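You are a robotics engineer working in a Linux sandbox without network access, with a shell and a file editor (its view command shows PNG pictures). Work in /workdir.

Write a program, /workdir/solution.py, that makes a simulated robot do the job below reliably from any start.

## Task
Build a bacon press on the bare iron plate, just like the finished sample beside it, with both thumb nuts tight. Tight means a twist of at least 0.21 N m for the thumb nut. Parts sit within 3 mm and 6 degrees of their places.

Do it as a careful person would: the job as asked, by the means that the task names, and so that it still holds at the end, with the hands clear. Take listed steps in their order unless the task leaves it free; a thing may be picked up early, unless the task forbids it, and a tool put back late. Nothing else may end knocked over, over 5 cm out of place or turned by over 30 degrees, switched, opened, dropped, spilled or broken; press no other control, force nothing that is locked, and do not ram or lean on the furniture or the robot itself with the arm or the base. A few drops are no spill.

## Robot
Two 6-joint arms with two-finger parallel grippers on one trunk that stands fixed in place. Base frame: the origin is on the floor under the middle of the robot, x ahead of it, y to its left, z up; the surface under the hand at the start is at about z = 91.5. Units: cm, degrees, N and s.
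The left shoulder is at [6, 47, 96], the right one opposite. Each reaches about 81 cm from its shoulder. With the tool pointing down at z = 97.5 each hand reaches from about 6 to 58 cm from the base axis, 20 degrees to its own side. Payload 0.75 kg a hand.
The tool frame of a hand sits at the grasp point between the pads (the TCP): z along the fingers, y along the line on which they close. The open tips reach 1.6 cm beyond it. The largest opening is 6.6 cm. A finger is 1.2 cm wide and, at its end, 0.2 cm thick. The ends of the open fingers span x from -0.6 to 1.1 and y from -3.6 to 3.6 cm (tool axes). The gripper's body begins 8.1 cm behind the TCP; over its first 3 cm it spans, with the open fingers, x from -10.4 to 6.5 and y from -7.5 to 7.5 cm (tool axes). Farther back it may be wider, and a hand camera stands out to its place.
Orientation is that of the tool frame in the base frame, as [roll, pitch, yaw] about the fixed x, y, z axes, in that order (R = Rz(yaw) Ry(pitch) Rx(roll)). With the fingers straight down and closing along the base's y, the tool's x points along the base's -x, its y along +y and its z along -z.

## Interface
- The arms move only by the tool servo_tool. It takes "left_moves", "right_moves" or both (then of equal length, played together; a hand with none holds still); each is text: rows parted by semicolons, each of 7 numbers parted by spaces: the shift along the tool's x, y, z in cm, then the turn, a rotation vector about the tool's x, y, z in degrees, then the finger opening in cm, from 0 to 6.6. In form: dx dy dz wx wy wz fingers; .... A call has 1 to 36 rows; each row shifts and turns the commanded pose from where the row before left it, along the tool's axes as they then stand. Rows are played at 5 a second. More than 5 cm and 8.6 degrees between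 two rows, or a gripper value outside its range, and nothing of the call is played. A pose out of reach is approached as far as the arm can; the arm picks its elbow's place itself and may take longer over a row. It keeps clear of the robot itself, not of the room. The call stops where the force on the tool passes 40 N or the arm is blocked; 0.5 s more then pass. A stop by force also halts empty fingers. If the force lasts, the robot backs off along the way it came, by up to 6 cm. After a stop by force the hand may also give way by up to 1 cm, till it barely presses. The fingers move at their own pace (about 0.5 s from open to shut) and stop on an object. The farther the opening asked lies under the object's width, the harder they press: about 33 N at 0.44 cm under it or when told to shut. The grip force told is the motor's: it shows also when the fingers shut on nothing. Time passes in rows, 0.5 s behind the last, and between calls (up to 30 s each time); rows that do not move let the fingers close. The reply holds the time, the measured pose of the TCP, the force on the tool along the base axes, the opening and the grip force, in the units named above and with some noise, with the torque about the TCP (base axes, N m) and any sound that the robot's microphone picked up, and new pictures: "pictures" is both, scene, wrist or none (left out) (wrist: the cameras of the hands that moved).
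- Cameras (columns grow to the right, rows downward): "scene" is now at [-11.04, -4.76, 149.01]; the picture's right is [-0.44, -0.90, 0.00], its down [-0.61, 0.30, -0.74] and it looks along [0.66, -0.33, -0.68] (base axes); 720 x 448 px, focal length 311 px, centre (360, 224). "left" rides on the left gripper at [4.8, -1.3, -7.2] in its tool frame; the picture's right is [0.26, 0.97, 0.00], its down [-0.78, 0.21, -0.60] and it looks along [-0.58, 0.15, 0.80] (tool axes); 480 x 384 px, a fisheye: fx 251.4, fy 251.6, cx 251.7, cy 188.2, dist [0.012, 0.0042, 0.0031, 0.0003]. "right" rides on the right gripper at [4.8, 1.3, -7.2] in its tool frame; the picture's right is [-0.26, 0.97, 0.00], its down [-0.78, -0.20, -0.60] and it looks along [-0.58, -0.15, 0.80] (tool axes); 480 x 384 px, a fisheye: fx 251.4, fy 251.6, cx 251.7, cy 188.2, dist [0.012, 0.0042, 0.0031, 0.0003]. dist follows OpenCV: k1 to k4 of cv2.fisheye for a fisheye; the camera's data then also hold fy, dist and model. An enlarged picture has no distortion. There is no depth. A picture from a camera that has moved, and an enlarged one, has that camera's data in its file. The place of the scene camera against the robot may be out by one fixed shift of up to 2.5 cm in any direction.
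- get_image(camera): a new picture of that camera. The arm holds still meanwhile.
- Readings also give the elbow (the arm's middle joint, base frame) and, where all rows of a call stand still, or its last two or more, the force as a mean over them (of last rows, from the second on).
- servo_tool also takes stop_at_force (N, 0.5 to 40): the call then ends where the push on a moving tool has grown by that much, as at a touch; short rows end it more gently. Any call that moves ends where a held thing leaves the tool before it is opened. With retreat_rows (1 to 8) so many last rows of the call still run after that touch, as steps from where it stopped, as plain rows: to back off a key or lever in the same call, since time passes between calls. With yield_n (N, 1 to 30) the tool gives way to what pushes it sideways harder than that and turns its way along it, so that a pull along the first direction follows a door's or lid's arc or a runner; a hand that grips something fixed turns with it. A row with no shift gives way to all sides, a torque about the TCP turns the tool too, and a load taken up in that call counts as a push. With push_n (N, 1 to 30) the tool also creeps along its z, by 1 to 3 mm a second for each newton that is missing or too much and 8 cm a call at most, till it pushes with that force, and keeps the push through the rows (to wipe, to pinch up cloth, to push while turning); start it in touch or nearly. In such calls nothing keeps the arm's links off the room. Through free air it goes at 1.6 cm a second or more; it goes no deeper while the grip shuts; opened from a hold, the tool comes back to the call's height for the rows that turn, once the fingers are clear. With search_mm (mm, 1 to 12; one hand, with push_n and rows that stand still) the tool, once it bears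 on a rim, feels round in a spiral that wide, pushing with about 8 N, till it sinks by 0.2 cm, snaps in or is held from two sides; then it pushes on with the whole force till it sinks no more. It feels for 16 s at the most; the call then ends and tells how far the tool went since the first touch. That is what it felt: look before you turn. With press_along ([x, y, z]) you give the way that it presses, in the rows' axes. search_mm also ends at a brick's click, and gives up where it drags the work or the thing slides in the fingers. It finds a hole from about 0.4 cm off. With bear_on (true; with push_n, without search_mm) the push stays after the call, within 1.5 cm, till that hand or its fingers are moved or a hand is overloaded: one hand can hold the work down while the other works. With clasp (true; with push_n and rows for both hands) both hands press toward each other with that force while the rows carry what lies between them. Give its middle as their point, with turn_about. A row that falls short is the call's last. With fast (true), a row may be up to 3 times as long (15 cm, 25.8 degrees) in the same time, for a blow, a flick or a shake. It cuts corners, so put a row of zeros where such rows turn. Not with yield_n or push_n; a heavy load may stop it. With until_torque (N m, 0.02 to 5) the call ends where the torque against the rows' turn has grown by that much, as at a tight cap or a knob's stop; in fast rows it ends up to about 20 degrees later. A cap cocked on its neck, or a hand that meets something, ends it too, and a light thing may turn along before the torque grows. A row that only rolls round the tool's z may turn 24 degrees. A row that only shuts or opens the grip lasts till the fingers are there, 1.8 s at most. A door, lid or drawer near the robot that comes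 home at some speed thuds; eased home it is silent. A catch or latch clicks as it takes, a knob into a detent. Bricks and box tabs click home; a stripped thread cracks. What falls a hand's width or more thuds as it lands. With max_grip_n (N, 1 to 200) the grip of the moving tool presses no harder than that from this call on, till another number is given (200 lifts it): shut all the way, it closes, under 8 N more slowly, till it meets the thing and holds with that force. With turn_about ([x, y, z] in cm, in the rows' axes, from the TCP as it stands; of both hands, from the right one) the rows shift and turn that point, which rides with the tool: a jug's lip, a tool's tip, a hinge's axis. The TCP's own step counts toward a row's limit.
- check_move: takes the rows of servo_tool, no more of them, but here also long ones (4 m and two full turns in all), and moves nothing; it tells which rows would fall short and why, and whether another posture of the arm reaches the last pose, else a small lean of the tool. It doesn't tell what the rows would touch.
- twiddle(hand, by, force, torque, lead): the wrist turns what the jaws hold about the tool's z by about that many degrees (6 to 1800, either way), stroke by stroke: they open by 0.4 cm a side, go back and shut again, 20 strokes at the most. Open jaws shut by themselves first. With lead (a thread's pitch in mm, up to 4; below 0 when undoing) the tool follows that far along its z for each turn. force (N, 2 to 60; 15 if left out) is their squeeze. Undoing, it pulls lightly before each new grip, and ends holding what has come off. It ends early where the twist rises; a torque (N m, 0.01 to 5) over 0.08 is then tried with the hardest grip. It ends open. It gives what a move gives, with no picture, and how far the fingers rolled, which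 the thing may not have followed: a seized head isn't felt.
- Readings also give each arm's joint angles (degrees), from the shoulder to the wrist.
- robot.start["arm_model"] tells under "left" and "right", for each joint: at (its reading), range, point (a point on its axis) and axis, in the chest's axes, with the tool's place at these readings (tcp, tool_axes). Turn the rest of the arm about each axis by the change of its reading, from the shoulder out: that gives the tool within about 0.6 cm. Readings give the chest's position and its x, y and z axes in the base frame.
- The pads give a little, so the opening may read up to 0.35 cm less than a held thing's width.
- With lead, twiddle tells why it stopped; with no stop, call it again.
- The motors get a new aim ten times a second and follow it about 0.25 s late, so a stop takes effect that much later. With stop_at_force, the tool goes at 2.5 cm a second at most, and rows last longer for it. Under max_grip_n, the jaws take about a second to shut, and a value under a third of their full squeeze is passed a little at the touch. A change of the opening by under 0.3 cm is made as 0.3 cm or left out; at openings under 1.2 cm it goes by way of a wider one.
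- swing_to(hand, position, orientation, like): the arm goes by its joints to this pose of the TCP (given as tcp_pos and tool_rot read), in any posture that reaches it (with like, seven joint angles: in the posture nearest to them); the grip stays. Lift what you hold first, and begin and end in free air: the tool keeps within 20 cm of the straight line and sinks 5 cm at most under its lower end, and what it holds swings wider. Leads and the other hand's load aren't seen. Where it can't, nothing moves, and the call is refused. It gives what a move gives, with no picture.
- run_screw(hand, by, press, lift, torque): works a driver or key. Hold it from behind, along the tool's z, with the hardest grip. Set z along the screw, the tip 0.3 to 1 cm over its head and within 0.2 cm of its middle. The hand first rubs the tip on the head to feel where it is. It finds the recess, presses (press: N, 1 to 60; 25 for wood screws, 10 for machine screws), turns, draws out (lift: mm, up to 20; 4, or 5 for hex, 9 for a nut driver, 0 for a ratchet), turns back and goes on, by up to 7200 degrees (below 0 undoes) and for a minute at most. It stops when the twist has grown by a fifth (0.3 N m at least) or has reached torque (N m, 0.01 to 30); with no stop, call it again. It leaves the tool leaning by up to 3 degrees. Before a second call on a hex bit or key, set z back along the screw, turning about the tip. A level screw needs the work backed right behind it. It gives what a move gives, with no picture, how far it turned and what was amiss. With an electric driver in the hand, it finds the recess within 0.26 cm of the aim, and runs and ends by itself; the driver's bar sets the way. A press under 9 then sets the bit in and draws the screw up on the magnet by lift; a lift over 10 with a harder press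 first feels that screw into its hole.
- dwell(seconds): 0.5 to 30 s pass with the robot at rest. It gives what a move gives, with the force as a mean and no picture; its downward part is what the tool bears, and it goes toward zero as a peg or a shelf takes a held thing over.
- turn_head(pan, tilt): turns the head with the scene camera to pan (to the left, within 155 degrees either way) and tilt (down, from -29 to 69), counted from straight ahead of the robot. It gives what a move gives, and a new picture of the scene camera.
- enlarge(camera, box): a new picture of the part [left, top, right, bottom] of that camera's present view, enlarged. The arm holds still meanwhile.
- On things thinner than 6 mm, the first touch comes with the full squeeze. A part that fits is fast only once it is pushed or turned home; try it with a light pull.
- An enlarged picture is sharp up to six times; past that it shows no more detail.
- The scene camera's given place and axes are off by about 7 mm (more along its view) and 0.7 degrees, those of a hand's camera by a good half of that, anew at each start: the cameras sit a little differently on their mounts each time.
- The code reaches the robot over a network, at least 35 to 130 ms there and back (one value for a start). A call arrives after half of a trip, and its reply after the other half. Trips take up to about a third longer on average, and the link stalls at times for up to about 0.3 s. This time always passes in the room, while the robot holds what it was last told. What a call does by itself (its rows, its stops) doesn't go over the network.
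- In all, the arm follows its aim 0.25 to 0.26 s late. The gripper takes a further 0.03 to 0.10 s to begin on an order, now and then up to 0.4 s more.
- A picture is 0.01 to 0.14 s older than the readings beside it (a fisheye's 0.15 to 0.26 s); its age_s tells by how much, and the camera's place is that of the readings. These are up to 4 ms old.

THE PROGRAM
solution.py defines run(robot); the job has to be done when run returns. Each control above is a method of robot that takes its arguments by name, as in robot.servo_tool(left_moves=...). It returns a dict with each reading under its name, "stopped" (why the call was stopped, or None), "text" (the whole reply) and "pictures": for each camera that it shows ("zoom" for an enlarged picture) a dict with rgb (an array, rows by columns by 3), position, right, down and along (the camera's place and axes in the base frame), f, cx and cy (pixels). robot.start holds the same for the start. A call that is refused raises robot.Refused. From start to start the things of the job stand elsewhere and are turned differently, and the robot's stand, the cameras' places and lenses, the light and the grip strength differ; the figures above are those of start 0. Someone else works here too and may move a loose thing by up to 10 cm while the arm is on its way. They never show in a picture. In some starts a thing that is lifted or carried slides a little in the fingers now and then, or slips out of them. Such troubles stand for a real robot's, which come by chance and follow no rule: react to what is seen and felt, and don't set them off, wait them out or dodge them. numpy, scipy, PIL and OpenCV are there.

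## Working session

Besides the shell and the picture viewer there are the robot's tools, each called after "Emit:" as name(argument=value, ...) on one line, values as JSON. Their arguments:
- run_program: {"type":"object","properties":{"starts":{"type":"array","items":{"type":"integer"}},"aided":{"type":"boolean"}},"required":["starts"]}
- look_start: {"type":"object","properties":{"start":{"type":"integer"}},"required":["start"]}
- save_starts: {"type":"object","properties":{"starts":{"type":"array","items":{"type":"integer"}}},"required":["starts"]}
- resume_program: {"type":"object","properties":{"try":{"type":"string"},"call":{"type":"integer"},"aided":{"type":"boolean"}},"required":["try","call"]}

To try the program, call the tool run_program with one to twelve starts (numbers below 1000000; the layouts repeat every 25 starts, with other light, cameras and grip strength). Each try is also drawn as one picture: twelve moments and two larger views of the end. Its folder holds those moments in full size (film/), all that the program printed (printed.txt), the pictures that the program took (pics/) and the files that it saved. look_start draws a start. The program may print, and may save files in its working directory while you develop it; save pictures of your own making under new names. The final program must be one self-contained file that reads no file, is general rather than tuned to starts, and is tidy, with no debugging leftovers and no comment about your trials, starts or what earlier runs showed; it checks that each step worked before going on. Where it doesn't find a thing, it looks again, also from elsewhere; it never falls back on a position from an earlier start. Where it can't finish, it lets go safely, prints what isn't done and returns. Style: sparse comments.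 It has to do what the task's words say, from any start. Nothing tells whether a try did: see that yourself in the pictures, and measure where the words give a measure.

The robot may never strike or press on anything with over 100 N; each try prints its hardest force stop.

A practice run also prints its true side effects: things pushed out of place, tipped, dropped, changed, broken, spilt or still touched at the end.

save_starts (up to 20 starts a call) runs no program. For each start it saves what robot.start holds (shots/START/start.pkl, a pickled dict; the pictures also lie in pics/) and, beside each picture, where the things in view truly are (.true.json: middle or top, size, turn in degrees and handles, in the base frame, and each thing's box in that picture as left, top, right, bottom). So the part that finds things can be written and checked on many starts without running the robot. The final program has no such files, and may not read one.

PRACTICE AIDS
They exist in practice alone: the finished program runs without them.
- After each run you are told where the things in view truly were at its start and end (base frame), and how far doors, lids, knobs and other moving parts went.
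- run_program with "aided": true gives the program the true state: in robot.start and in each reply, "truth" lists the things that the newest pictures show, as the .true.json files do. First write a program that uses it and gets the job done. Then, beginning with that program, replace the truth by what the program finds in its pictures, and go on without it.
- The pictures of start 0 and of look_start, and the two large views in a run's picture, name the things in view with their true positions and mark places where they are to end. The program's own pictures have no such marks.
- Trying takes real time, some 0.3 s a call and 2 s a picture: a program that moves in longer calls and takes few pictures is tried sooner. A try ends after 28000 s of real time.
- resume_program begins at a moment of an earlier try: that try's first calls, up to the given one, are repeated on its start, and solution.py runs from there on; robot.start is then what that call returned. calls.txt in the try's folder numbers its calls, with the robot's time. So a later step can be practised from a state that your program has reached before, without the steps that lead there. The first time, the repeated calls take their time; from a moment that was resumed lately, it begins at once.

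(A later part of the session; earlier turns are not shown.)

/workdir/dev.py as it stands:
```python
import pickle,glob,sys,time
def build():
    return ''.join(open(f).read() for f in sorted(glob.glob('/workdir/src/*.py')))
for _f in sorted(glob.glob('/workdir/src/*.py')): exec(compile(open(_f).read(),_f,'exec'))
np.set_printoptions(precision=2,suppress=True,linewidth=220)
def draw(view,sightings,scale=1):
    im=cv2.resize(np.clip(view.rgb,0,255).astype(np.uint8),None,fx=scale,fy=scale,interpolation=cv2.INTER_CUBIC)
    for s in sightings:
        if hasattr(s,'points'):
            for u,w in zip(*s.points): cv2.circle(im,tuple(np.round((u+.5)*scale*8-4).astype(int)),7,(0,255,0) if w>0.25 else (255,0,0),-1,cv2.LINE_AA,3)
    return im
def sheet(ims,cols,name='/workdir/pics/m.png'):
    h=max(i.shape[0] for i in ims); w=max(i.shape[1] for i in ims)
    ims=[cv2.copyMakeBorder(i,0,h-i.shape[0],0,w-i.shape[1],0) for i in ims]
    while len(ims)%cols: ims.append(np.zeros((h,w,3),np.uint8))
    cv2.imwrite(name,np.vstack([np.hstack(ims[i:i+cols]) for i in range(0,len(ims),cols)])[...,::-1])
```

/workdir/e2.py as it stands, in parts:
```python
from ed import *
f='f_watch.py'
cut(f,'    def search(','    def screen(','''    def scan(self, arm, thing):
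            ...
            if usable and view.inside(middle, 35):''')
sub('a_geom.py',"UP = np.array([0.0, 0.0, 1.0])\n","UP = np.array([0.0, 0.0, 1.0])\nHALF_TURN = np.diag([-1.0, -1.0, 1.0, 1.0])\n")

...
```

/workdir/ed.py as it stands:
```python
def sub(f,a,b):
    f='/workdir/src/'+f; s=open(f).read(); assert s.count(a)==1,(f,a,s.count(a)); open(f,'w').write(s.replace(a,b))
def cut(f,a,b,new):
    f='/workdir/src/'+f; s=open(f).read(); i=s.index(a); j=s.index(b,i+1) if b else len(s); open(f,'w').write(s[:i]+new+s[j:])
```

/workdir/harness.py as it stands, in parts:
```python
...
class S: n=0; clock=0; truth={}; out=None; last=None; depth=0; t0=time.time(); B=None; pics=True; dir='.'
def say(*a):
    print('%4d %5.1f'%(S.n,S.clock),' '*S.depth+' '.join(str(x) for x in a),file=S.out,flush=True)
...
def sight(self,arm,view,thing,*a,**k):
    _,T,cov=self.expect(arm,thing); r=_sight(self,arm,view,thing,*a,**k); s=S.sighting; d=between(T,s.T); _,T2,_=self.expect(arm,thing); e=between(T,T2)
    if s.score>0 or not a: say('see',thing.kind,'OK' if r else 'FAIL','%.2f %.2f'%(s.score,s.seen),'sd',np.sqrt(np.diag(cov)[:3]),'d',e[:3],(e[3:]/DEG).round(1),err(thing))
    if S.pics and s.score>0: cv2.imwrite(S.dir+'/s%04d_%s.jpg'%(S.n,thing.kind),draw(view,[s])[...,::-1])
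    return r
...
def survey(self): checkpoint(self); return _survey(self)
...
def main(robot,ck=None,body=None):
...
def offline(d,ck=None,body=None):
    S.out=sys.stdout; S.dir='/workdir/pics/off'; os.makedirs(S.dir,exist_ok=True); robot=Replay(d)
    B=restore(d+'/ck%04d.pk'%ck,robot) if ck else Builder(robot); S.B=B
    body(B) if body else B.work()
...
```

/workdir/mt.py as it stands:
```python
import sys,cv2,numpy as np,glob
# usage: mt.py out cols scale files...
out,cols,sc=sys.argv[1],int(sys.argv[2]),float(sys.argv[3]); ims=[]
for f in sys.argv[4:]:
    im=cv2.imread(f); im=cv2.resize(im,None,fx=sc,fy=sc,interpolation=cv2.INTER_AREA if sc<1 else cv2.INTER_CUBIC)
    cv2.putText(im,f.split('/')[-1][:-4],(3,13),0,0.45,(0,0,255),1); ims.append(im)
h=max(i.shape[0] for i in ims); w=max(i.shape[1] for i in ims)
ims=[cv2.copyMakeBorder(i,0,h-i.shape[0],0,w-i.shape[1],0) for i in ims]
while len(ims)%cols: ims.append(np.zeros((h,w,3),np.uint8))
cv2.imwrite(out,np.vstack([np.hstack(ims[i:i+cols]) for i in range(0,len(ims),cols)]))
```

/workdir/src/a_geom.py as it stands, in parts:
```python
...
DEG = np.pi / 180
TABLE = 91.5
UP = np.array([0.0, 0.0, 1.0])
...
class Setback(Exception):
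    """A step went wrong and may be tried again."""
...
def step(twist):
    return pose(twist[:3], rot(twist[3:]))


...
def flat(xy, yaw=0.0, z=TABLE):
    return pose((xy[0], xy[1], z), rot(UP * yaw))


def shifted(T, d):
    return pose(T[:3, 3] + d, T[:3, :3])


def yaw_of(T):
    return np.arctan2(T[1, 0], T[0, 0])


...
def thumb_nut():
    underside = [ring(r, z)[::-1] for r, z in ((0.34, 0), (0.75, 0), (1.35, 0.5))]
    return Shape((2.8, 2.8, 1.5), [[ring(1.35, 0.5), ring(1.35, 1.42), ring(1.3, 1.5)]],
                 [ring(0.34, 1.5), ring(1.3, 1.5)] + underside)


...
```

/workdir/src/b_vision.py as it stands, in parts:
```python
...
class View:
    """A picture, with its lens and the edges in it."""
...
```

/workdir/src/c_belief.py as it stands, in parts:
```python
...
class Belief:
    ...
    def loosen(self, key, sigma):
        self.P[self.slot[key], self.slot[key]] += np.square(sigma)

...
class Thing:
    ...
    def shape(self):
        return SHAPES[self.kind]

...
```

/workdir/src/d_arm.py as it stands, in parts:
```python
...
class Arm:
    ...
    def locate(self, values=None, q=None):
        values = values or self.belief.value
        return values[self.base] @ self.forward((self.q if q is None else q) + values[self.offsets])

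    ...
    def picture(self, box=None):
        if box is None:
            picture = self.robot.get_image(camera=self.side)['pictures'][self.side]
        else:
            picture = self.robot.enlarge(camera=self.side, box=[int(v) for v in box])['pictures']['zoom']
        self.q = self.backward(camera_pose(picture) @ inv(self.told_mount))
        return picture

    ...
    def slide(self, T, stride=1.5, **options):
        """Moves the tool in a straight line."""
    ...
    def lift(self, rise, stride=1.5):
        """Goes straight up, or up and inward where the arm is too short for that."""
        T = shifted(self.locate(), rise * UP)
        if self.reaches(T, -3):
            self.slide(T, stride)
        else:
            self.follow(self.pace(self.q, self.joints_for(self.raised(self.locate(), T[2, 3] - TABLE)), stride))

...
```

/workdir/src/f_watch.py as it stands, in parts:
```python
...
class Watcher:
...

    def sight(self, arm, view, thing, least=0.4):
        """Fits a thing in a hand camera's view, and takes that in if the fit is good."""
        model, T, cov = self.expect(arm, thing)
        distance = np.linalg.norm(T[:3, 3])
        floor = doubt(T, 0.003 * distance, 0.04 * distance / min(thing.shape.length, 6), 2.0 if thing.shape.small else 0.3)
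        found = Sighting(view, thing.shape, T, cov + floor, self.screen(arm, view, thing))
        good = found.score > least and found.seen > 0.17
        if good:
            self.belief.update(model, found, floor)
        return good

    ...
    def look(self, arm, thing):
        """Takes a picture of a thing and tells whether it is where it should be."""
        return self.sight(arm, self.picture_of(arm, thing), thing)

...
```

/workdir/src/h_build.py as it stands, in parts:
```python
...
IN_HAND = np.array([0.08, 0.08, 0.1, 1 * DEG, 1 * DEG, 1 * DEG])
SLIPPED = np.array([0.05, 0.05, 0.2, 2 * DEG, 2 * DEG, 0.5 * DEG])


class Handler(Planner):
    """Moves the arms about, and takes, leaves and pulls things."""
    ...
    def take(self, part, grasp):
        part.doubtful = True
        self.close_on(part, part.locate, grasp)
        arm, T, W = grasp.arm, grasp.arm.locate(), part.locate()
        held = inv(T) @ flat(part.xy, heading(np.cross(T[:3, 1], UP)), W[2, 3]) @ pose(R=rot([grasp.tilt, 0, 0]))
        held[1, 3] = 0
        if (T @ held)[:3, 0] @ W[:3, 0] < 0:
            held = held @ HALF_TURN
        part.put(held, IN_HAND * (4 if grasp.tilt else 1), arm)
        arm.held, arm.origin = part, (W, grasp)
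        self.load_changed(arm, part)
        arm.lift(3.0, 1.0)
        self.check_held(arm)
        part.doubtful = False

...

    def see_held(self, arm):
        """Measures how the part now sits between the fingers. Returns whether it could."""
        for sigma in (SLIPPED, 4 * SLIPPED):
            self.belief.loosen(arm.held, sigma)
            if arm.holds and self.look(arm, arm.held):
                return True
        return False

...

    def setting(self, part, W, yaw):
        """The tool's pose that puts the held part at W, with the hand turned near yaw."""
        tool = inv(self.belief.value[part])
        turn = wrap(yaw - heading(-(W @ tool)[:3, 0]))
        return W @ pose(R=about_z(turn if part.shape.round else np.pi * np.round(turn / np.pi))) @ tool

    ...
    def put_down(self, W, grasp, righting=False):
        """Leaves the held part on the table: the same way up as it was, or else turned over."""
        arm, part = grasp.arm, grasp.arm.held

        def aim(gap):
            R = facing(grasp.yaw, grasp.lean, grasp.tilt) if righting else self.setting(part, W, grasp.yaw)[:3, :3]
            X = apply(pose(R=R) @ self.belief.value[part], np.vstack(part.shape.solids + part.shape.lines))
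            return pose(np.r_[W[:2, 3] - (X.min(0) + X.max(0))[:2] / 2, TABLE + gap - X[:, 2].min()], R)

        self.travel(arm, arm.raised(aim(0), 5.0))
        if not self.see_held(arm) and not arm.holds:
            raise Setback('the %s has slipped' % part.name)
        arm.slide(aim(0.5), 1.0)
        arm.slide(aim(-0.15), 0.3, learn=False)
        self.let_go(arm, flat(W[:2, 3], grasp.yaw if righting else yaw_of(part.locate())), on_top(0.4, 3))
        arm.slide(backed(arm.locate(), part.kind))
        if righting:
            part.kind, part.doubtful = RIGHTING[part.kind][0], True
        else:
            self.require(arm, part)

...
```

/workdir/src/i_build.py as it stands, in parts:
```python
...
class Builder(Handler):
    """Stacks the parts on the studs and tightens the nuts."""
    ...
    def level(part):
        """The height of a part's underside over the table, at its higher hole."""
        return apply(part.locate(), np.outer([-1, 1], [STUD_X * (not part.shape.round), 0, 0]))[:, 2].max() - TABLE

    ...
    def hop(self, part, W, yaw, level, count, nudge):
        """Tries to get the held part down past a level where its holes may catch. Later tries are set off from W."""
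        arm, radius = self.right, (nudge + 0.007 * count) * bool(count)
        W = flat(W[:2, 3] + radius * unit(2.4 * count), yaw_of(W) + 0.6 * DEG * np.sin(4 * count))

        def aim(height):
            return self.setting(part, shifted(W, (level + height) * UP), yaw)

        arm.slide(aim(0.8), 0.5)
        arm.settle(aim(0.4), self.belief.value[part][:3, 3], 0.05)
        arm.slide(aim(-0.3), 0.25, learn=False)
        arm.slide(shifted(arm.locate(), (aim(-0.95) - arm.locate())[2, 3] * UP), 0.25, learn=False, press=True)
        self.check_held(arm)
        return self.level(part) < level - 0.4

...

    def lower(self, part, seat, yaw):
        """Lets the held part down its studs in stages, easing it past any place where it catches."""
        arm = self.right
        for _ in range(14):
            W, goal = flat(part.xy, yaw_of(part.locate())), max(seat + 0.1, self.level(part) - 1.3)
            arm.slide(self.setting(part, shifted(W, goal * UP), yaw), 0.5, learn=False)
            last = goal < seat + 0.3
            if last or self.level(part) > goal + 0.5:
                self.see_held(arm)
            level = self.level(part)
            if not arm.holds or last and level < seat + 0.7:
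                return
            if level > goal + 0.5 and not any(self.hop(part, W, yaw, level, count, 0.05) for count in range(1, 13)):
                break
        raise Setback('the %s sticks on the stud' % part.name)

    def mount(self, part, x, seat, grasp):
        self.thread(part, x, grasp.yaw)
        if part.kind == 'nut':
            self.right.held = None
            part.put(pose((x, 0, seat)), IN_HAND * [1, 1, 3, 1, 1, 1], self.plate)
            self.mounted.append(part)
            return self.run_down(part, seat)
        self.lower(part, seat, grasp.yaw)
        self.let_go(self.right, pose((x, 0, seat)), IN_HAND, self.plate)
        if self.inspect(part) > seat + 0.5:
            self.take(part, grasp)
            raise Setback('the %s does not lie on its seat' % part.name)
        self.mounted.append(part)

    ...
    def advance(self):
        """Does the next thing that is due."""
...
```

View /workdir/pics/m.png

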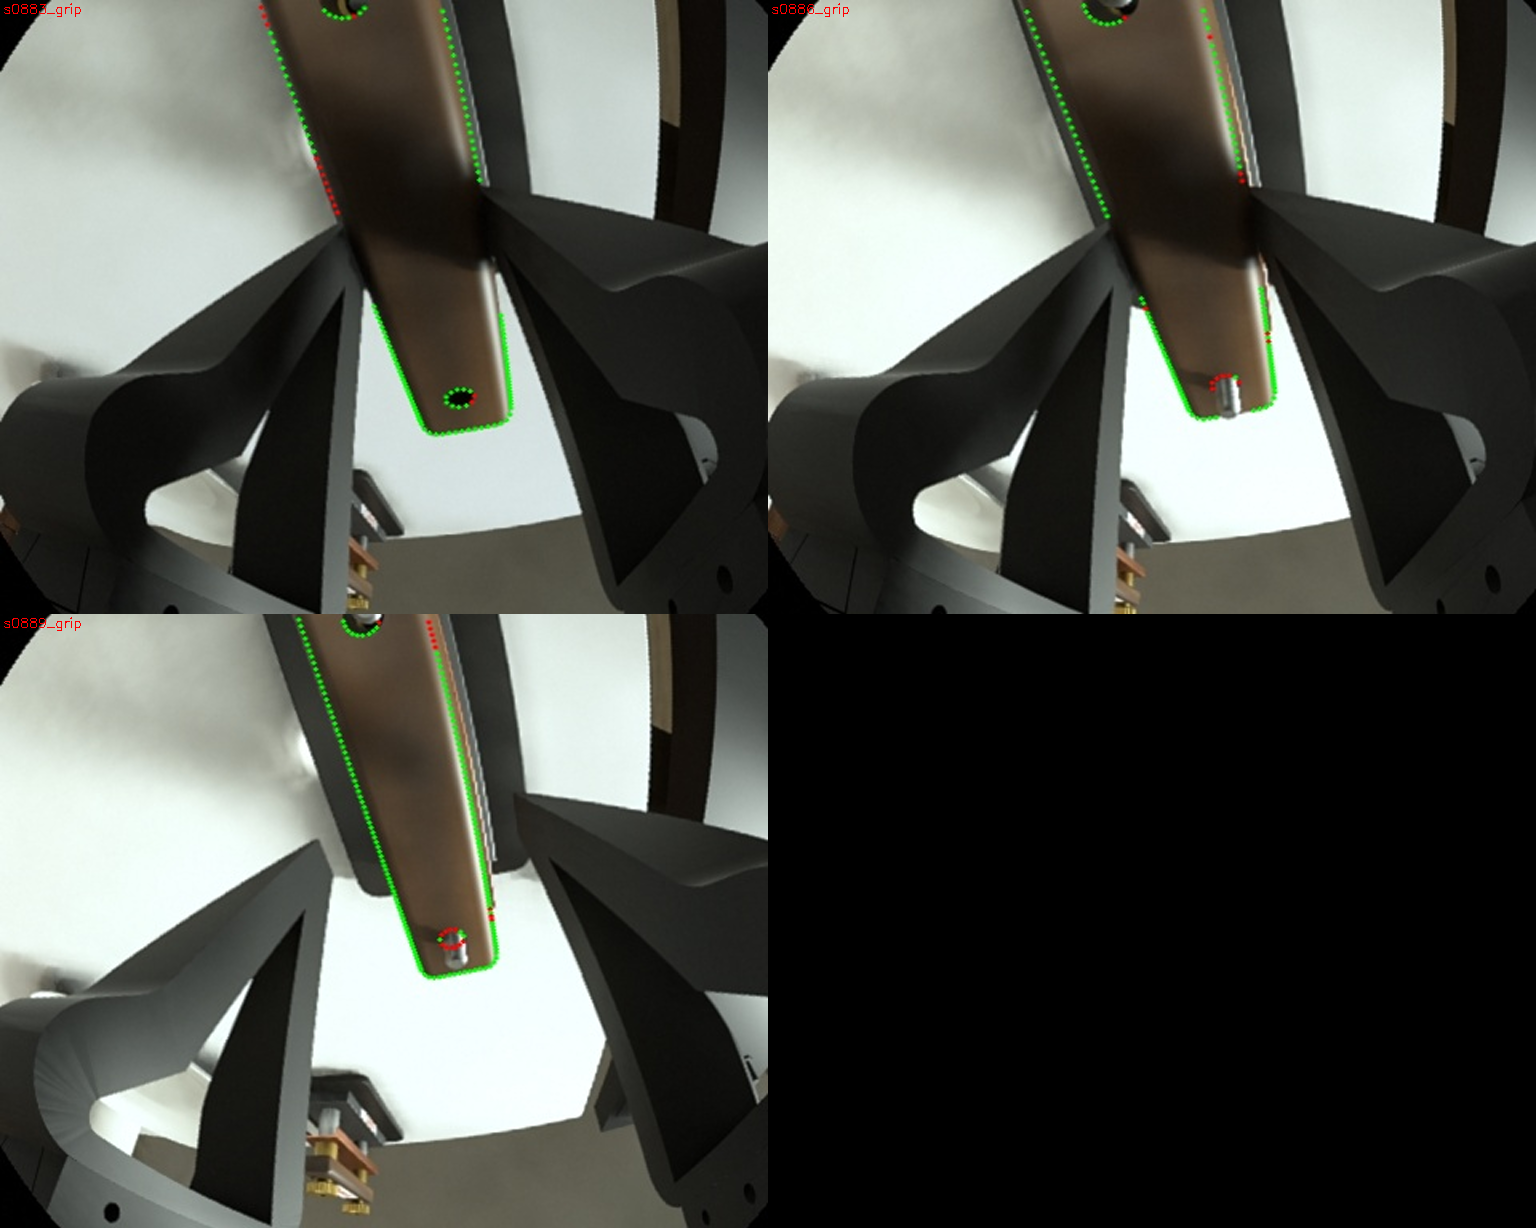

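```bash
cd /workdir; sed -n 400,432p runs/019_start29/dev.txt | cut -c1-210; for s in 29 30 32 35; do grep -h -B3 " let_go right T\[.*plate" runs/019_start$s/dev.txt | grep -v "^--" | cut -c1-190 | tail -30; done | head -60
```

```text
 308 584.2  see weight OK 0.83 0.90 sd [0.73 0.85 1.05] d [-0.06  0.03  0.38] [0.8 0.1 0.2] true [38.  -4.  92.1] err [0.03 0.18 0.  ] yaw -0.2 tilt 0/0.0
 309 590.1 go l 24 [ 29.91  46.81 119.3 ] miss [-0.09 -0.19  0.31] [-0.1 -0.3 -0.4 -0.4  0.  -0.1] F [10. -1.  9.] w 6.57
 313 590.1 survey 3.3s real 1091 plate[ 41.7 -23.9] sample[57.4 12.8] weight[38.2 -3.9] spacer[ 59.4 -13.3] lying spacer[ 41.7 -42.1] shield[34.3 11. ] ferrule[ 50.3 -42. ] ferrule[ 48.1 -47.8] grip[ 54.5 -51.8
 313 590.1   offsets [-0.15  0.07 -0.7   0.32 -0.03  3.55] [-0.75  0.46  0.12  3.43  0.89 -2.18] scene [0.12 2.03 0.12] plate true [ 41.2 -23.8  96.9] err [ 0.5  -0.08  0.05] yaw -0.0 tilt 0/0.0
 313 590.1 plan_mount weight[38.2 -3.9] -> (2.87,weight[38.2 -3.9],(0.67,right,3.15,0.00,-0.00),(2.20,right,1.59,0.00,-0.00)) 0.0s
 313 590.1 take weight[38.2 -3.9] (0.67,right,3.15,0.00,-0.00)
 314 601.6  go r 32 [37.71 -3.48 96.84] miss [-0.14  0.42  0.09] [ 0.8  0.1 -0.4 -1.  -0.4  0.4] F [-14. -20.  -6.] w 6.55
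 315 601.6  see weight OK 0.63 0.72 sd [0.43 0.34 0.29] d [-0.2  -0.02  0.07] [-0.1  0.4 -0.5] true [38.  -4.  92.1] err [ 0.24  0.1  -0.  ] yaw -0.6 tilt 0/0.0
 316 603.1  go r 2 [37.56 -3.75 94.13] miss [-0.33  0.15 -0.12] [ 0.5  0.1  0.1 -0.4  0.1 -0.3] F [16. 22.  3.] w 6.55
 317 603.1  see weight OK 0.65 0.68 sd [0.08 0.07 0.13] d [ 0.    0.01 -0.01] [ 0.   0.1 -0. ] true [38.  -4.  92.1] err [ 0.23  0.09 -0.  ] yaw -0.6 tilt 0/0.0
 318 604.7  go r 3 [37.77 -3.8  93.98] miss [-0.11  0.1   0.63] [ 0.2 -0.5 -0.3 -0.1  0.3  0.3] F [11. 16.  2.] w 6.55
 319 605.9  go r 2 [37.82 -3.84 93.41] miss [-0.06  0.06  0.06] [ 0.1 -0.  -0.1  0.1  0.   0.2] F [14. 20.  3.] w 6.55
 320 607.4  grip 0.0 w 5.17 33.1 moved [ 0.02 -0.04  0.  ]
 321 609.0  go r 4 [37.88 -3.86 96.22] miss [ 0.04  0.02 -0.19] [-0.   0.7 -0.8 -0.   0.7 -0.1] F [-17. -22. -14.] w 5.17
 322 609.0  see weight OK 0.78 0.59 sd [0.15 0.15 0.34] d [-0.    0.01  0.01] [ 0.  -0.2  0.3] true [38.1 -3.8 94.9] err [0.19 0.07 0.05] yaw -0.5 tilt 0/0.8
 322 609.0 mount weight[38.3 -3.7] 0 1.20 (2.20,right,1.59,0.00,-0.00)
 322 609.0  thread weight[38.3 -3.7] 0 1.59
 323 610.6   STOPPED stopped in row 3 (right hand): the force on the tool passed its limit at 40 N (the readings are from after the stop); the commanded pose is now the measured one
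 323 610.6   go r 23 [37.04 -5.01 95.29] miss [  1.29  21.54 -10.32] [ 18.8  39.2 -39.8   0.3   4.6 -70.7] F [-13. -18. -10.] w 5.17
 323 610.6 PRINT Setback: the right arm stopped (stopped in row 3 (right hand): the force on the tool passed its limit at 40 N (the readings are from after the stop); the commanded pose is now the measured one)
 323 610.6 recover
 324 611.8  STOPPED stopped in row 4 (right hand): the force on the tool passed its limit at 40 N (the readings are from after the stop); the commanded pose is now the measured one
 324 611.8  go r 10 [36.54 -5.73 95.59] miss [  4.41   5.91 -11.11] [ -0.   21.2 -13.3  -0.1  -3.1  -0. ] F [-13. -16.  -9.] w 5.17
 324 611.8 PRINT Setback: the right arm stopped (stopped in row 4 (right hand): the force on the tool passed its limit at 40 N (the readings are from after the stop); the commanded pose is now the measured one)
 324 611.8 recover
 325 614.6  go r 10 [ 31.85 -12.05 107.08] miss [0.06 0.12 0.38] [-0.  -0.5 -0.   0.1 -0.6  0. ] F [13. 18.  0.] w 5.17
 326 621.0 go r 28 [ 30.01 -47.53 118.5 ] miss [ 0.01 -0.53 -0.49] [-2.9 -0.4  1.4  2.2 -0.9 -1.3] F [11.  0.  3.] w 5.17
 330 621.0 survey 3.3s real 1132 plate[ 41.7 -23.9] sample[57.4 12.7] spacer[ 59.4 -13.3] lying spacer[ 41.7 -42.1] shield[34.3 11. ] ferrule[ 50.3 -42. ] ferrule[ 48.1 -47.8] grip[ 54.5 -51.8] lying nut[ 34.  
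 330 621.0   offsets [-0.12  0.12 -0.69  0.55  0.24  3.43] [-0.74  0.46  0.12  3.42  0.89 -2.19] scene [0.12 2.02 0.14] plate true [ 41.2 -23.8  96.9] err [ 0.51 -0.08  0.05] yaw -0.1 tilt 0/0.0
 330 621.0 put_down T[ 42.  -58.   91.5] (0.26,right,-1.18,0.00,0.00)
 331 629.6  go r 17 [ 42.5  -58.04  96.11] miss [ 0.35  0.33 -0.39] [-0.1  0.6 -0.   1.5 -0.6 -0.8] F [ 2. -1.  1.] w 5.17
 332 629.6  see weight OK 0.89 0.59 sd [0.09 0.09 0.31] d [ 0.03  0.01 -0.01] [0.2 0.3 0.1] true [ 42.2 -57.7  94.8] err [0.16 0.06 0.05] yaw -0.2 tilt 2/1.8
 333 631.3  go r 3 [ 42.52 -57.82  93.71] miss [ 0.39  0.51 -0.21] [ 0.3  0.4 -0.1  1.3 -0.5 -0.3] F [ 3. -2.  0.] w 5.17
 403 712.9   go r 3 [ 41.77 -23.74  94.98] miss [0.01 0.02 0.01] [ 0.1  0.1 -0.1 -0.3  0.1  0.3] F [2. 1. 1.] w 5.17
 404 713.9   go r 1 [ 41.78 -23.74  94.75] miss [ 0.01  0.01 -0.02] [ 0.1  0.1 -0.1 -0.3  0.1  0.2] F [0. 1. 1.] w 5.17
 405 713.9   see weight OK 0.83 0.50 sd [0.09 0.08 0.31] d [-0.16  0.02  0.02] [ 0.1 -0.6  0.2] true [ 41.4 -23.7  93.4] err [ 0.46 -0.19  0.05] yaw 0.3 tilt 0/0.4
 405 713.9  let_go right T[0.  0.  1.2] [0.08 0.08 0.1  0.02 0.02 0.02] plate[ 41.6 -23.9]
 477 799.4   hop spacer[ 41.8 -28.6] -> True 0.3s
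 478 801.2   go r 3 [ 42.2  -28.5   98.85] miss [ 0.01 -0.03  0.43] [ 0.1 -0.2 -0.6 -0.2  0.7  0.1] F [-2. -2.  8.] w 1.78
 479 801.2   see spacer OK 0.63 0.48 sd [0.11 0.09 0.38] d [-0.   -0.    0.01] [-0.  0.  0.] true [ 41.5 -28.5  96.1] err [ 0.39 -0.18  0.04] tilt 0/0.2
 479 801.2  let_go right T[-4.75  0.    2.4 ] [0.08 0.08 0.1  0.02 0.02 0.02] plate[ 41.6 -24. ]
 594 952.1   go r 3 [ 41.9  -19.1   96.95] miss [-0.01 -0.    0.  ] [ 0.   0.3 -0.5 -0.   0.6 -0.2] F [1. 0. 8.] w 1.78
 595 953.1   go r 1 [ 41.9  -19.1   96.68] miss [ 0.02  0.02 -0.02] [ 0.   0.3 -0.4 -0.1  0.5 -0.1] F [ 9.  8. -1.] w 1.78
 596 953.1   see spacer OK 0.65 0.45 sd [0.11 0.09 0.36] d [-0.   -0.    0.02] [-0.  -0.1  0.1] true [ 41.3 -19.1  95.6] err [ 0.33 -0.19  0.1 ] tilt 180/0.3
 596 953.1  let_go right T[4.75 0.   2.4 ] [0.08 0.08 0.1  0.02 0.02 0.02] plate[ 41.7 -24. ]
 743 1125.3   go r 3 [ 41.76 -23.79  99.84] miss [-0.05  0.04  0.43] [ 0.  -0.2 -0.6  0.1  0.7  0. ] F [9. 7. 4.] w 3.56
 744 1126.7   go r 3 [ 41.73 -23.7   98.66] miss [-0.02  0.09 -0.1 ] [ 0.2  0.2 -0.2 -0.2  0.2 -0.2] F [3. 2. 5.] w 3.56
 745 1126.7   see shield OK 0.80 0.59 sd [0.1  0.08 0.31] d [-0.04 -0.   -0.01] [ 0.1 -0.2 -0. ] true [ 41.4 -23.7  97.2] err [ 0.45 -0.03 -0.08] yaw -0.4 tilt 1/0.3
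 745 1126.7  let_go right T[0.  0.  5.1] [0.08 0.08 0.1  0.02 0.02 0.02] plate[ 41.7 -23.9]
 779 1166.8   go r 3 [ 42.2  -28.42 100.13] miss [-0.    0.01  0.17] [ 0.  -0.  -0.3  0.   0.3  0.1] F [2. 1. 7.] w 1.96
 780 1167.8   go r 1 [ 42.24 -28.44  99.87] miss [ 0.03 -0.02  0.19] [-0.1  0.1 -0.4  0.   0.5  0. ] F [0. 0. 7.] w 1.96
 781 1167.8   see ferrule OK 0.69 0.45 sd [0.11 0.08 0.35] d [-0.    0.    0.01] [ 0. -0. -0.] true [ 41.5 -28.4  98.6] err [ 0.34 -0.23  0.1 ] tilt 0/0.2
 781 1167.8  let_go right T[-4.75  0.    6.1 ] [0.08 0.08 0.1  0.02 0.02 0.02] plate[ 41.7 -23.9]
 821 1212.4   go r 3 [ 41.98 -18.98 100.74] miss [-0.03 -0.05  0.07] [ 0.1 -0.1  0.  -0.2  0.1  0. ] F [2. 2. 7.] w 2.03
 822 1213.8   go r 3 [ 42.   -18.97  99.72] miss [0.02 0.02 0.06] [ 0.1  0.1 -0.2 -0.2  0.2  0.1] F [3. 1. 6.] w 2.03
 823 1213.8   see ferrule OK 0.68 0.49 sd [0.11 0.08 0.34] d [-0.   -0.    0.01] [-0.1 -0.  -0.2] true [ 41.4 -19.   98.5] err [ 0.28 -0.23  0.09] tilt 0/0.2
 823 1213.8  let_go right T[4.75 0.   6.1 ] [0.08 0.08 0.1  0.02 0.02 0.02] plate[ 41.7 -23.9]
 884 1279.2   go r 3 [ 41.9  -23.48 102.86] miss [-0.08  0.09  0.3 ] [ 0.2 -0.3 -0.2 -0.1  0.1  0.2] F [7. 5. 7.] w 2.68
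 885 1280.6   go r 3 [ 41.88 -23.51 102.11] miss [-0.04 -0.03  0.54] [-0.  -0.4 -0.5  0.   0.6  0. ] F [ 2.  1. 11.] w 2.68
 886 1280.6   see grip OK 0.73 0.56 sd [0.09 0.09 0.31] d [-0.03 -0.07 -0.33] [-0.5  2.4  0.3] true [ 41.5 -23.7 100.8] err [ 0.56 -0.22 -0.24] yaw -0.4 tilt 6/2.3
 886 1280.6  let_go right T[0.  0.  7.7] [0.08 0.08 0.1  0.02 0.02 0.02] plate[ 41.8 -23.9]
```

```bash
cd /workdir; ls runs/019_start29/ck*.pk | tail -3; cat > t15.py <<'E'
from harness import *
import harness, copy
f=Handler.see_held
def sh(self,arm):
    if S.n in (885,):
        pic=arm.picture(); view=View(pic); keep=copy.copy(self.belief.value),self.belief.P.copy(); part=arm.held
        for z,p in ((0.2,2),(0.1,4),(0.05,5),(0.2,5)):
          for d in (0,-4,4):
            self.belief.value,self.belief.P=dict(keep[0]),keep[1].copy()
            self.belief.value[part]=self.belief.value[part]@step(np.r_[0,0,0,0,d*DEG,0])
            self.belief.loosen(part,[.05,.05,z,2*DEG,p*DEG,.5*DEG]); print(z,p,d,end=' '); self.sight(arm,view,part); print('     level %.2f'%self.level(part))
        raise SystemExit
    return f(self,arm)
Handler.see_held=sh
S.pics=False
say0=harness.say
harness.say=lambda *a: say0(*a) if S.n>=885 else None
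offline('runs/019_start29',int(sys.argv[1]),lambda B:(B.survey(),B.advance()))
E
python t15.py 828 2>&1 | cut -c1-200
```

```text
runs/019_start29/ck0786.pk
runs/019_start29/ck0828.pk
runs/019_start29/ck0891.pk
 885 1280.6   go r 3 [ 41.88 -23.51 102.11] miss [-0.04 -0.03  0.54] [-0.  -0.4 -0.5  0.   0.6  0. ] F [ 2.  1. 11.] w 2.68
0.2 2 0  886 1280.6   see grip OK 0.73 0.56 sd [0.09 0.09 0.31] d [-0.03 -0.07 -0.33] [-0.5  2.4  0.3] true [ 41.5 -23.7 100.8] err [ 0.56 -0.22 -0.24] yaw -0.4 tilt 6/2.3
     level 8.25
0.2 2 -4  886 1280.6   see grip OK 0.73 0.56 sd [0.09 0.09 0.31] d [-0.04 -0.07 -0.33] [-0.5  6.3  0.3] true [ 41.5 -23.7 100.8] err [ 0.56 -0.21 -0.24] yaw -0.4 tilt 6/2.2
     level 8.23
0.2 2 4  886 1280.6   see grip OK 0.73 0.54 sd [0.09 0.09 0.31] d [-0.06  0.03 -0.11] [ 1.8  0.8 -0.2] true [ 41.5 -23.7 100.8] err [ 0.49 -0.22 -0.02] yaw -1.0 tilt 6/4.9
     level 8.67
0.1 4 0  886 1280.6   see grip OK 0.73 0.54 sd [0.09 0.09 0.17] d [-0.09 -0.02 -0.01] [-0.5  5.8 -0.1] true [ 41.5 -23.7 100.8] err [ 0.51 -0.23  0.08] yaw -0.9 tilt 6/5.7
     level 8.85
0.1 4 -4  886 1280.6   see grip OK 0.73 0.54 sd [0.09 0.09 0.17] d [-0.07  0.03 -0.08] [ 1.7  8.7 -0.3] true [ 41.5 -23.7 100.8] err [ 0.5  -0.22 -0.  ] yaw -0.9 tilt 6/4.8
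     level 8.68
0.1 4 4  886 1280.6   see grip OK 0.74 0.54 sd [0.09 0.09 0.17] d [-0.06  0.04 -0.09] [ 1.9  0.8 -0.3] true [ 41.5 -23.7 100.8] err [ 0.49 -0.22  0.  ] yaw -1.0 tilt 6/5.0
     level 8.69
0.05 5 0  886 1280.6   see grip OK 0.73 0.54 sd [0.09 0.09 0.12] d [-0.09 -0.02  0.  ] [-0.5  5.8 -0.1] true [ 41.5 -23.7 100.8] err [ 0.51 -0.23  0.08] yaw -0.9 tilt 6/5.7
     level 8.85
0.05 5 -4  886 1280.6   see grip OK 0.73 0.54 sd [0.09 0.09 0.12] d [-0.1  -0.02  0.01] [-0.5  9.8 -0.1] true [ 41.5 -23.7 100.8] err [ 0.51 -0.23  0.08] yaw -0.9 tilt 6/5.7
     level 8.85
0.05 5 4  886 1280.6   see grip OK 0.74 0.54 sd [0.09 0.09 0.12] d [-0.09 -0.02 -0.01] [-0.5  1.8 -0.1] true [ 41.5 -23.7 100.8] err [ 0.51 -0.23  0.08] yaw -0.9 tilt 6/5.7
     level 8.86
0.2 5 0  886 1280.6   see grip OK 0.73 0.54 sd [0.09 0.09 0.31] d [-0.06  0.03 -0.1 ] [ 1.9  4.8 -0.3] true [ 41.5 -23.7 100.8] err [ 0.49 -0.22 -0.02] yaw -0.9 tilt 6/5.0
     level 8.67
0.2 5 -4  886 1280.6   see grip OK 0.73 0.54 sd [0.09 0.09 0.31] d [-0.07  0.03 -0.1 ] [ 1.8  8.8 -0.3] true [ 41.5 -23.7 100.8] err [ 0.5  -0.22 -0.02] yaw -0.9 tilt 6/4.9
     level 8.67
0.2 5 4  886 1280.6   see grip OK 0.73 0.56 sd [0.09 0.09 0.31] d [-0.01 -0.07 -0.32] [-0.4 -1.5  0.3] true [ 41.5 -23.7 100.8] err [ 0.56 -0.23 -0.23] yaw -0.4 tilt 6/2.4
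     level 8.26
```

```bash
cd /workdir; grep -h "see lying nut\|see upturned" runs/019_start30/dev.txt runs/019_start35/dev.txt runs/019_start32/dev.txt| cut -c1-60 | awk '{print $1,$5,$6,$7,$8,$9}' | tr '\n' ';' | cut -c1-3000; python mt.py pics/m.png 4 0.9 $(ls runs/019_start30/s*lying\ nut.jpg | head -0) runs/019_start30/s008[5-9]_lying*.jpg runs/019_start35/s031[0-9]_*nut.jpg runs/019_start35/s02[89][0-9]_*nut.jpg
```

```text
85 nut OK 0.57 1.00 sd;87 nut FAIL 0.36 1.00 sd;88 nut FAIL 0.35 1.00 sd;140 nut OK 0.56 1.00 sd;148 nut OK 0.45 1.00 sd;192 nut OK 0.59 1.00 sd;230 nut OK 0.58 1.00 sd;232 nut OK 0.55 1.00 sd;237 nut OK 0.53 0.70 sd;239 nut OK 0.59 0.70 sd;250 nut OK 0.60 1.00 sd;258 nut OK 0.52 1.00 sd;260 nut OK 0.47 1.00 sd;264 nut OK 0.49 0.65 sd;266 nut OK 0.50 0.66 sd;85 nut OK 0.53 1.00 sd;87 nut OK 0.52 1.00 sd;89 nut OK 0.44 1.00 sd;93 nut FAIL 0.38 0.76 sd;94 nut OK 0.52 0.75 sd;96 nut OK 0.45 0.76 sd;148 nut OK 0.57 1.00 sd;155 nut OK 0.55 1.00 sd;156 nut OK 0.67 1.00 sd;184 nut OK 0.61 1.00 sd;220 nut OK 0.44 1.00 sd;222 nut OK 0.44 1.00 sd;224 nut FAIL 0.36 1.00 sd;228 nut OK 0.44 0.81 sd;230 nut OK 0.46 0.84 sd;242 nut OK 0.58 1.00 sd;249 nut OK 0.54 1.00 sd;251 nut OK 0.53 1.00 sd;255 nut OK 0.62 0.68 sd;257 nut OK 0.66 0.68 sd;268 nut OK 0.55 1.00 sd;276 nut FAIL 0.40 1.00 sd;277 nut OK 0.42 1.00 sd;279 nut OK 0.42 1.00 sd;284 nut OK 0.40 0.69 sd;286 nut OK 0.41 0.69 sd;298 nut OK 0.64 1.00 sd;305 nut OK 0.42 1.00 sd;307 nut OK 0.46 1.00 sd;309 nut FAIL 0.38 1.00 sd;315 nut FAIL 0.37 0.80 sd;316 nut FAIL 0.21 0.72 sd;324 nut OK 0.46 0.79 sd;329 nut OK 0.43 1.00 sd;337 nut OK 0.65 1.00 sd;344 nut OK 0.41 1.00 sd;346 nut OK 0.47 1.00 sd;348 nut OK 0.41 1.00 sd;354 nut OK 0.41 0.81 sd;356 nut FAIL 0.36 0.73 sd;357 nut OK 0.45 0.81 sd;369 nut OK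 0.46 1.00 sd;376 nut OK 0.54 1.00 sd;378 nut OK 0.54 1.00 sd;380 nut OK 0.49 1.00 sd;385 nut OK 0.50 0.68 sd;387 nut OK 0.59 0.69 sd;109 nut OK 0.46 1.00 sd;111 nut OK 0.51 1.00 sd;113 nut OK 0.42 1.00 sd;120 nut OK 0.43 0.75 sd;122 nut OK 0.46 0.77 sd;177 nut OK 0.57 1.00 sd;184 nut OK 0.51 1.00 sd;185 nut OK 0.66 1.00 sd;239 nut OK 0.69 1.00 sd;239 nut FAIL 0.49 0.88 sd;277 nut OK 0.44 1.00 sd;279 nut OK 0.45 1.00 sd;281 nut OK 0.43 1.00 sd;283 nut FAIL 0.38 1.00 sd;289 nut OK 0.43 0.82 sd;291 nut OK 0.46 0.82 sd;303 nut OK 0.58 1.00 sd;310 nut OK 0.61 1.00 sd;312 nut OK 0.61 1.00 sd;314 nut OK 0.58 1.00 sd;319 nut OK 0.52 0.69 sd;321 nut OK 0.60 0.69 sd;343 nut OK 0.69 1.00 sd;354 nut OK 0.61 1.00 sd;356 nut OK 0.60 1.00 sd;358 nut OK 0.55 1.00 sd;364 nut OK 0.46 0.77 sd;366 nut OK 0.49 0.77 sd;
```

View /workdir/pics/m.png

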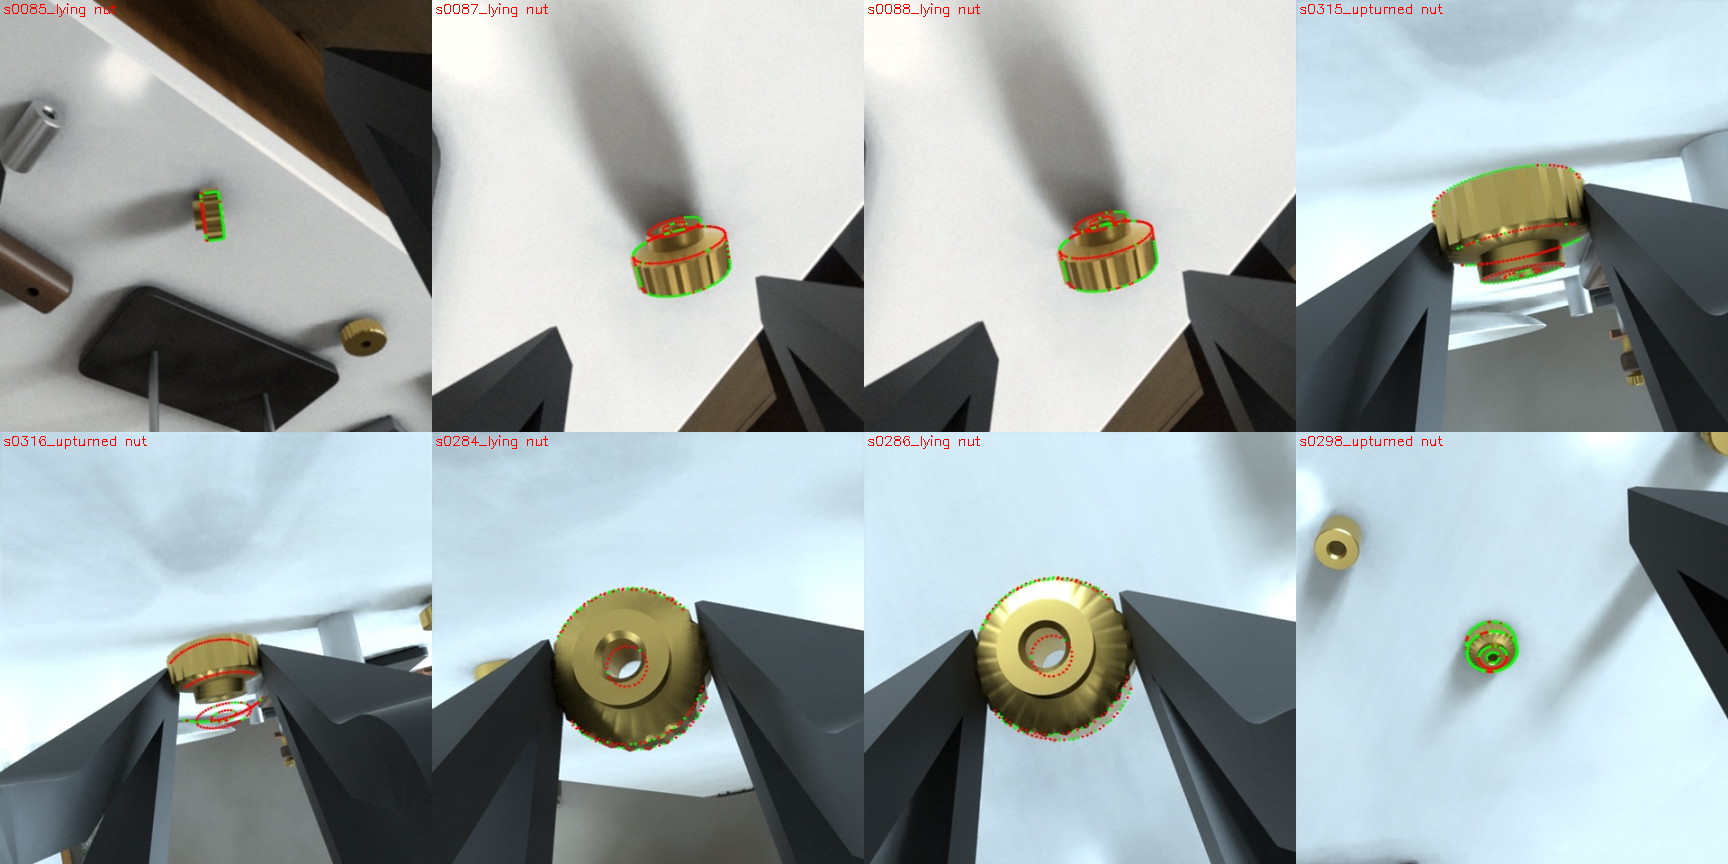

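```bash
cd /workdir; cat > t15.py <<'E'
from harness import *
import harness, copy
def sh(self,part):
        arm=self.right
        arm.lift(3.0)
        pic=arm.picture(); view=View(pic); keep=copy.copy(self.belief.value),self.belief.P.copy()
        for z,p in ((0.25,0),(0.25,3),(0.3,5),(0.4,4)):
          for d in (0,-7,7):
            self.belief.value,self.belief.P=dict(keep[0]),keep[1].copy()
            self.belief.value[part]=self.belief.value[part]@step(np.r_[0,0,0.6*bool(d),0,d*DEG,0])
            self.belief.loosen(part,[0,0,z,0,p*DEG,0]); print(z,p,d,end=' '); self.sight(arm,view,part); print('     level %.2f'%self.level(part))
        raise SystemExit
Builder.inspect=sh
S.pics=False
say0=harness.say
harness.say=lambda *a: say0(*a) if S.n>=887 else None
offline('runs/019_start29',int(sys.argv[1]),lambda B:(B.survey(),B.advance()))
E
python t15.py 828 2>&1 | cut -c1-200 | paste - - | cut -c1-230
```

```text
 887 1281.9   grip 4.4 w 4.39 0.0 moved [-0.02 -0.02 -0.38]	 888 1283.1  go r 3 [ 41.99 -23.47 104.46] miss [ 0.02 -0.01 -0.27] [-0.   0.1  0.4  0.  -0.4  0.2] F [-10.  -7.  -9.] w 4.39
0.25 0 0  889 1283.1  see grip OK 0.70 0.76 sd [0.18 0.17 0.43] d [ 0.   -0.19  0.14] [0.  0.8 0.7] true [ 41.5 -23.7 100.7] err [ 0.46 -0.19 -0.41] yaw 0.5 tilt 6/0.9	     level 7.86
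0.25 0 -7  889 1283.1  see grip OK 0.63 0.75 sd [0.18 0.17 0.43] d [-0.19 -0.24 -0.74] [0.7 2.2 1.8] true [ 41.5 -23.7 100.7] err [ 0.53 -0.29 -0.6 ] yaw 1.7 tilt 6/5.0	     level 8.01
0.25 0 7  889 1283.1  see grip OK 0.67 0.73 sd [0.18 0.17 0.43] d [-0.12 -0.08  0.08] [-0.2 -1.1 -0.1] true [ 41.5 -23.7 100.7] err [ 0.38 -0.17  0.15] yaw -0.2 tilt 6/5.9	     level 8.85
0.25 3 0  889 1283.1  see grip OK 0.70 0.76 sd [0.18 0.17 0.43] d [ 0.   -0.18  0.15] [0.  1.  0.7] true [ 41.5 -23.7 100.7] err [ 0.46 -0.19 -0.41] yaw 0.5 tilt 6/1.1	     level 7.88
0.25 3 -7  889 1283.1  see grip OK 0.70 0.76 sd [0.18 0.17 0.43] d [-0.05 -0.18 -0.41] [0.1 7.9 0.7] true [ 41.5 -23.7 100.7] err [ 0.47 -0.16 -0.3 ] yaw 0.5 tilt 6/0.9	     level 7.98
0.25 3 7  889 1283.1  see grip OK 0.68 0.73 sd [0.18 0.17 0.43] d [-0.12 -0.08  0.08] [-0.1 -1.2 -0.1] true [ 41.5 -23.7 100.7] err [ 0.38 -0.17  0.16] yaw -0.2 tilt 6/5.8	     level 8.84
0.3 5 0  889 1283.1  see grip OK 0.70 0.76 sd [0.18 0.17 0.5 ] d [ 0.   -0.18  0.15] [0.  1.  0.7] true [ 41.5 -23.7 100.7] err [ 0.46 -0.19 -0.4 ] yaw 0.5 tilt 6/1.1	     level 7.88
0.3 5 -7  889 1283.1  see grip OK 0.70 0.76 sd [0.18 0.17 0.5 ] d [-0.05 -0.18 -0.42] [0.1 8.  0.7] true [ 41.5 -23.7 100.7] err [ 0.47 -0.16 -0.32] yaw 0.5 tilt 6/1.0	     level 7.96
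0.3 5 7  889 1283.1  see grip OK 0.67 0.73 sd [0.18 0.17 0.5 ] d [-0.12 -0.08  0.08] [-0.1 -1.2 -0.1] true [ 41.5 -23.7 100.7] err [ 0.38 -0.17  0.16] yaw -0.2 tilt 6/5.8	     level 8.84
0.4 4 0  889 1283.1  see grip OK 0.70 0.76 sd [0.18 0.17 0.64] d [ 0.   -0.18  0.15] [0.  1.  0.7] true [ 41.5 -23.7 100.7] err [ 0.46 -0.19 -0.4 ] yaw 0.5 tilt 6/1.1	     level 7.89
0.4 4 -7  889 1283.1  see grip OK 0.70 0.76 sd [0.18 0.17 0.64] d [-0.05 -0.18 -0.43] [0.1 7.9 0.7] true [ 41.5 -23.7 100.7] err [ 0.47 -0.16 -0.35] yaw 0.5 tilt 6/0.9	     level 7.93
0.4 4 7  889 1283.1  see grip OK 0.67 0.73 sd [0.18 0.17 0.64] d [-0.12 -0.08  0.08] [-0.1 -1.2 -0.1] true [ 41.5 -23.7 100.7] err [ 0.38 -0.17  0.16] yaw -0.2 tilt 6/5.7	     level 8.84
```

```bash
cd /workdir; cat > e1.py <<'E'
from ed import *
sub('h_build.py',"SLIPPED = np.array([0.05, 0.05, 0.2, 2 * DEG, 2 * DEG, 0.5 * DEG])\n","""SLIPPED = np.array([0.05, 0.05, 0.2, 2 * DEG, 2 * DEG, 0.5 * DEG])
SWUNG = np.array([0.05, 0.05, 0.1, 2 * DEG, 4.5 * DEG, 0.5 * DEG])
""")
cut('h_build.py',"    def see_held(","    def setting(",'''    def see_held(self, arm, pushed=False):
        """Measures how the part now sits between the fingers. Returns whether it could."""
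        for sigma in (SWUNG if pushed and not arm.held.shape.round else SLIPPED, 4 * SLIPPED):
            self.belief.loosen(arm.held, sigma)
            if arm.holds and self.look(arm, arm.held):
                return True
        return False

    def check_held(self, arm, pushed=False, exactly=True):
        if not self.see_held(arm, pushed) and (exactly or not arm.holds):
            raise Setback('the %s has slipped' % arm.held.name)

''')
sub('h_build.py',"""        arm.lift(3.0, 1.0)
        self.check_held(arm)
""","""        arm.lift(3.0, 1.0)
        self.check_held(arm, exactly=False)
""")
sub('h_build.py',"""        if not self.see_held(arm) and not arm.holds:
            raise Setback('the %s has slipped' % part.name)
""","""        self.check_held(arm, exactly=False)
""")
sub('i_build.py',"""press=True)
        self.check_held(arm)
""","""press=True)
        self.check_held(arm, pushed=True)
""")
cut('i_build.py',"    def lower(","    def mount(",'''    def lower(self, part, seat, yaw):
        """Lets the held part down its studs in stages, easing it past any place where it catches."""
        arm, counts = self.right, iter(range(1, 21))
        for _ in range(16):
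            W, goal = flat(part.xy, yaw_of(part.locate())), self.level(part) - 1.3
            last = goal < seat + 0.1
            arm.slide(self.setting(part, shifted(W, (seat - 0.25 if last else goal) * UP), yaw), 0.5, learn=False, press=last)
            # A bar that catches at one end swings in the fingers, so that the hand shows only half of it.
            felt = seat + (part.locate()[2, 3] - TABLE - seat) * (2 if last and not part.shape.round else 1)
            if last or felt > goal + 0.5:
                self.see_held(arm, pushed=True)
            level = max(felt, self.level(part))
            if not arm.holds or last and level < seat + 0.7:
                return
            if level > goal + 0.5 and not any(self.hop(part, W, yaw, level, count, 0.05) for count in counts):
                break
        raise Setback('the %s sticks on the stud' % part.name)

''')
sub('f_watch.py',"""    def sight(self, arm, view, thing, least=0.4):""","""    def sight(self, arm, view, thing, least=0.4):""")
sub('f_watch.py',"good = found.score > least and found.seen > 0.17","good = found.score > least - 0.07 * (thing.kind != thing.name) and found.seen > 0.17")
sub('a_geom.py',"((0.34, 0), (0.75, 0), (1.35, 0.5))","((0.34, 0), (0.77, 0), (1.35, 0.55))")
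E
python e1.py; cat >> harness.py <<'E'
_held=Handler.see_held
def held(self,arm,pushed=False):
    z=arm.held.locate()[2,3]-TABLE; r=_held(self,arm,pushed)
    if pushed: say('FELT',arm.held.kind,'%.2f seen %.2f'%(z,self.level(arm.held)))
    return r
Handler.see_held=held
E
cat > stub.py <<'E'
import sys; sys.path.insert(0,'/workdir')
from harness import *
def run(robot): main(robot)
E
cp stub.py solution.py; python -c "import harness"
```

```text
(no output)
```

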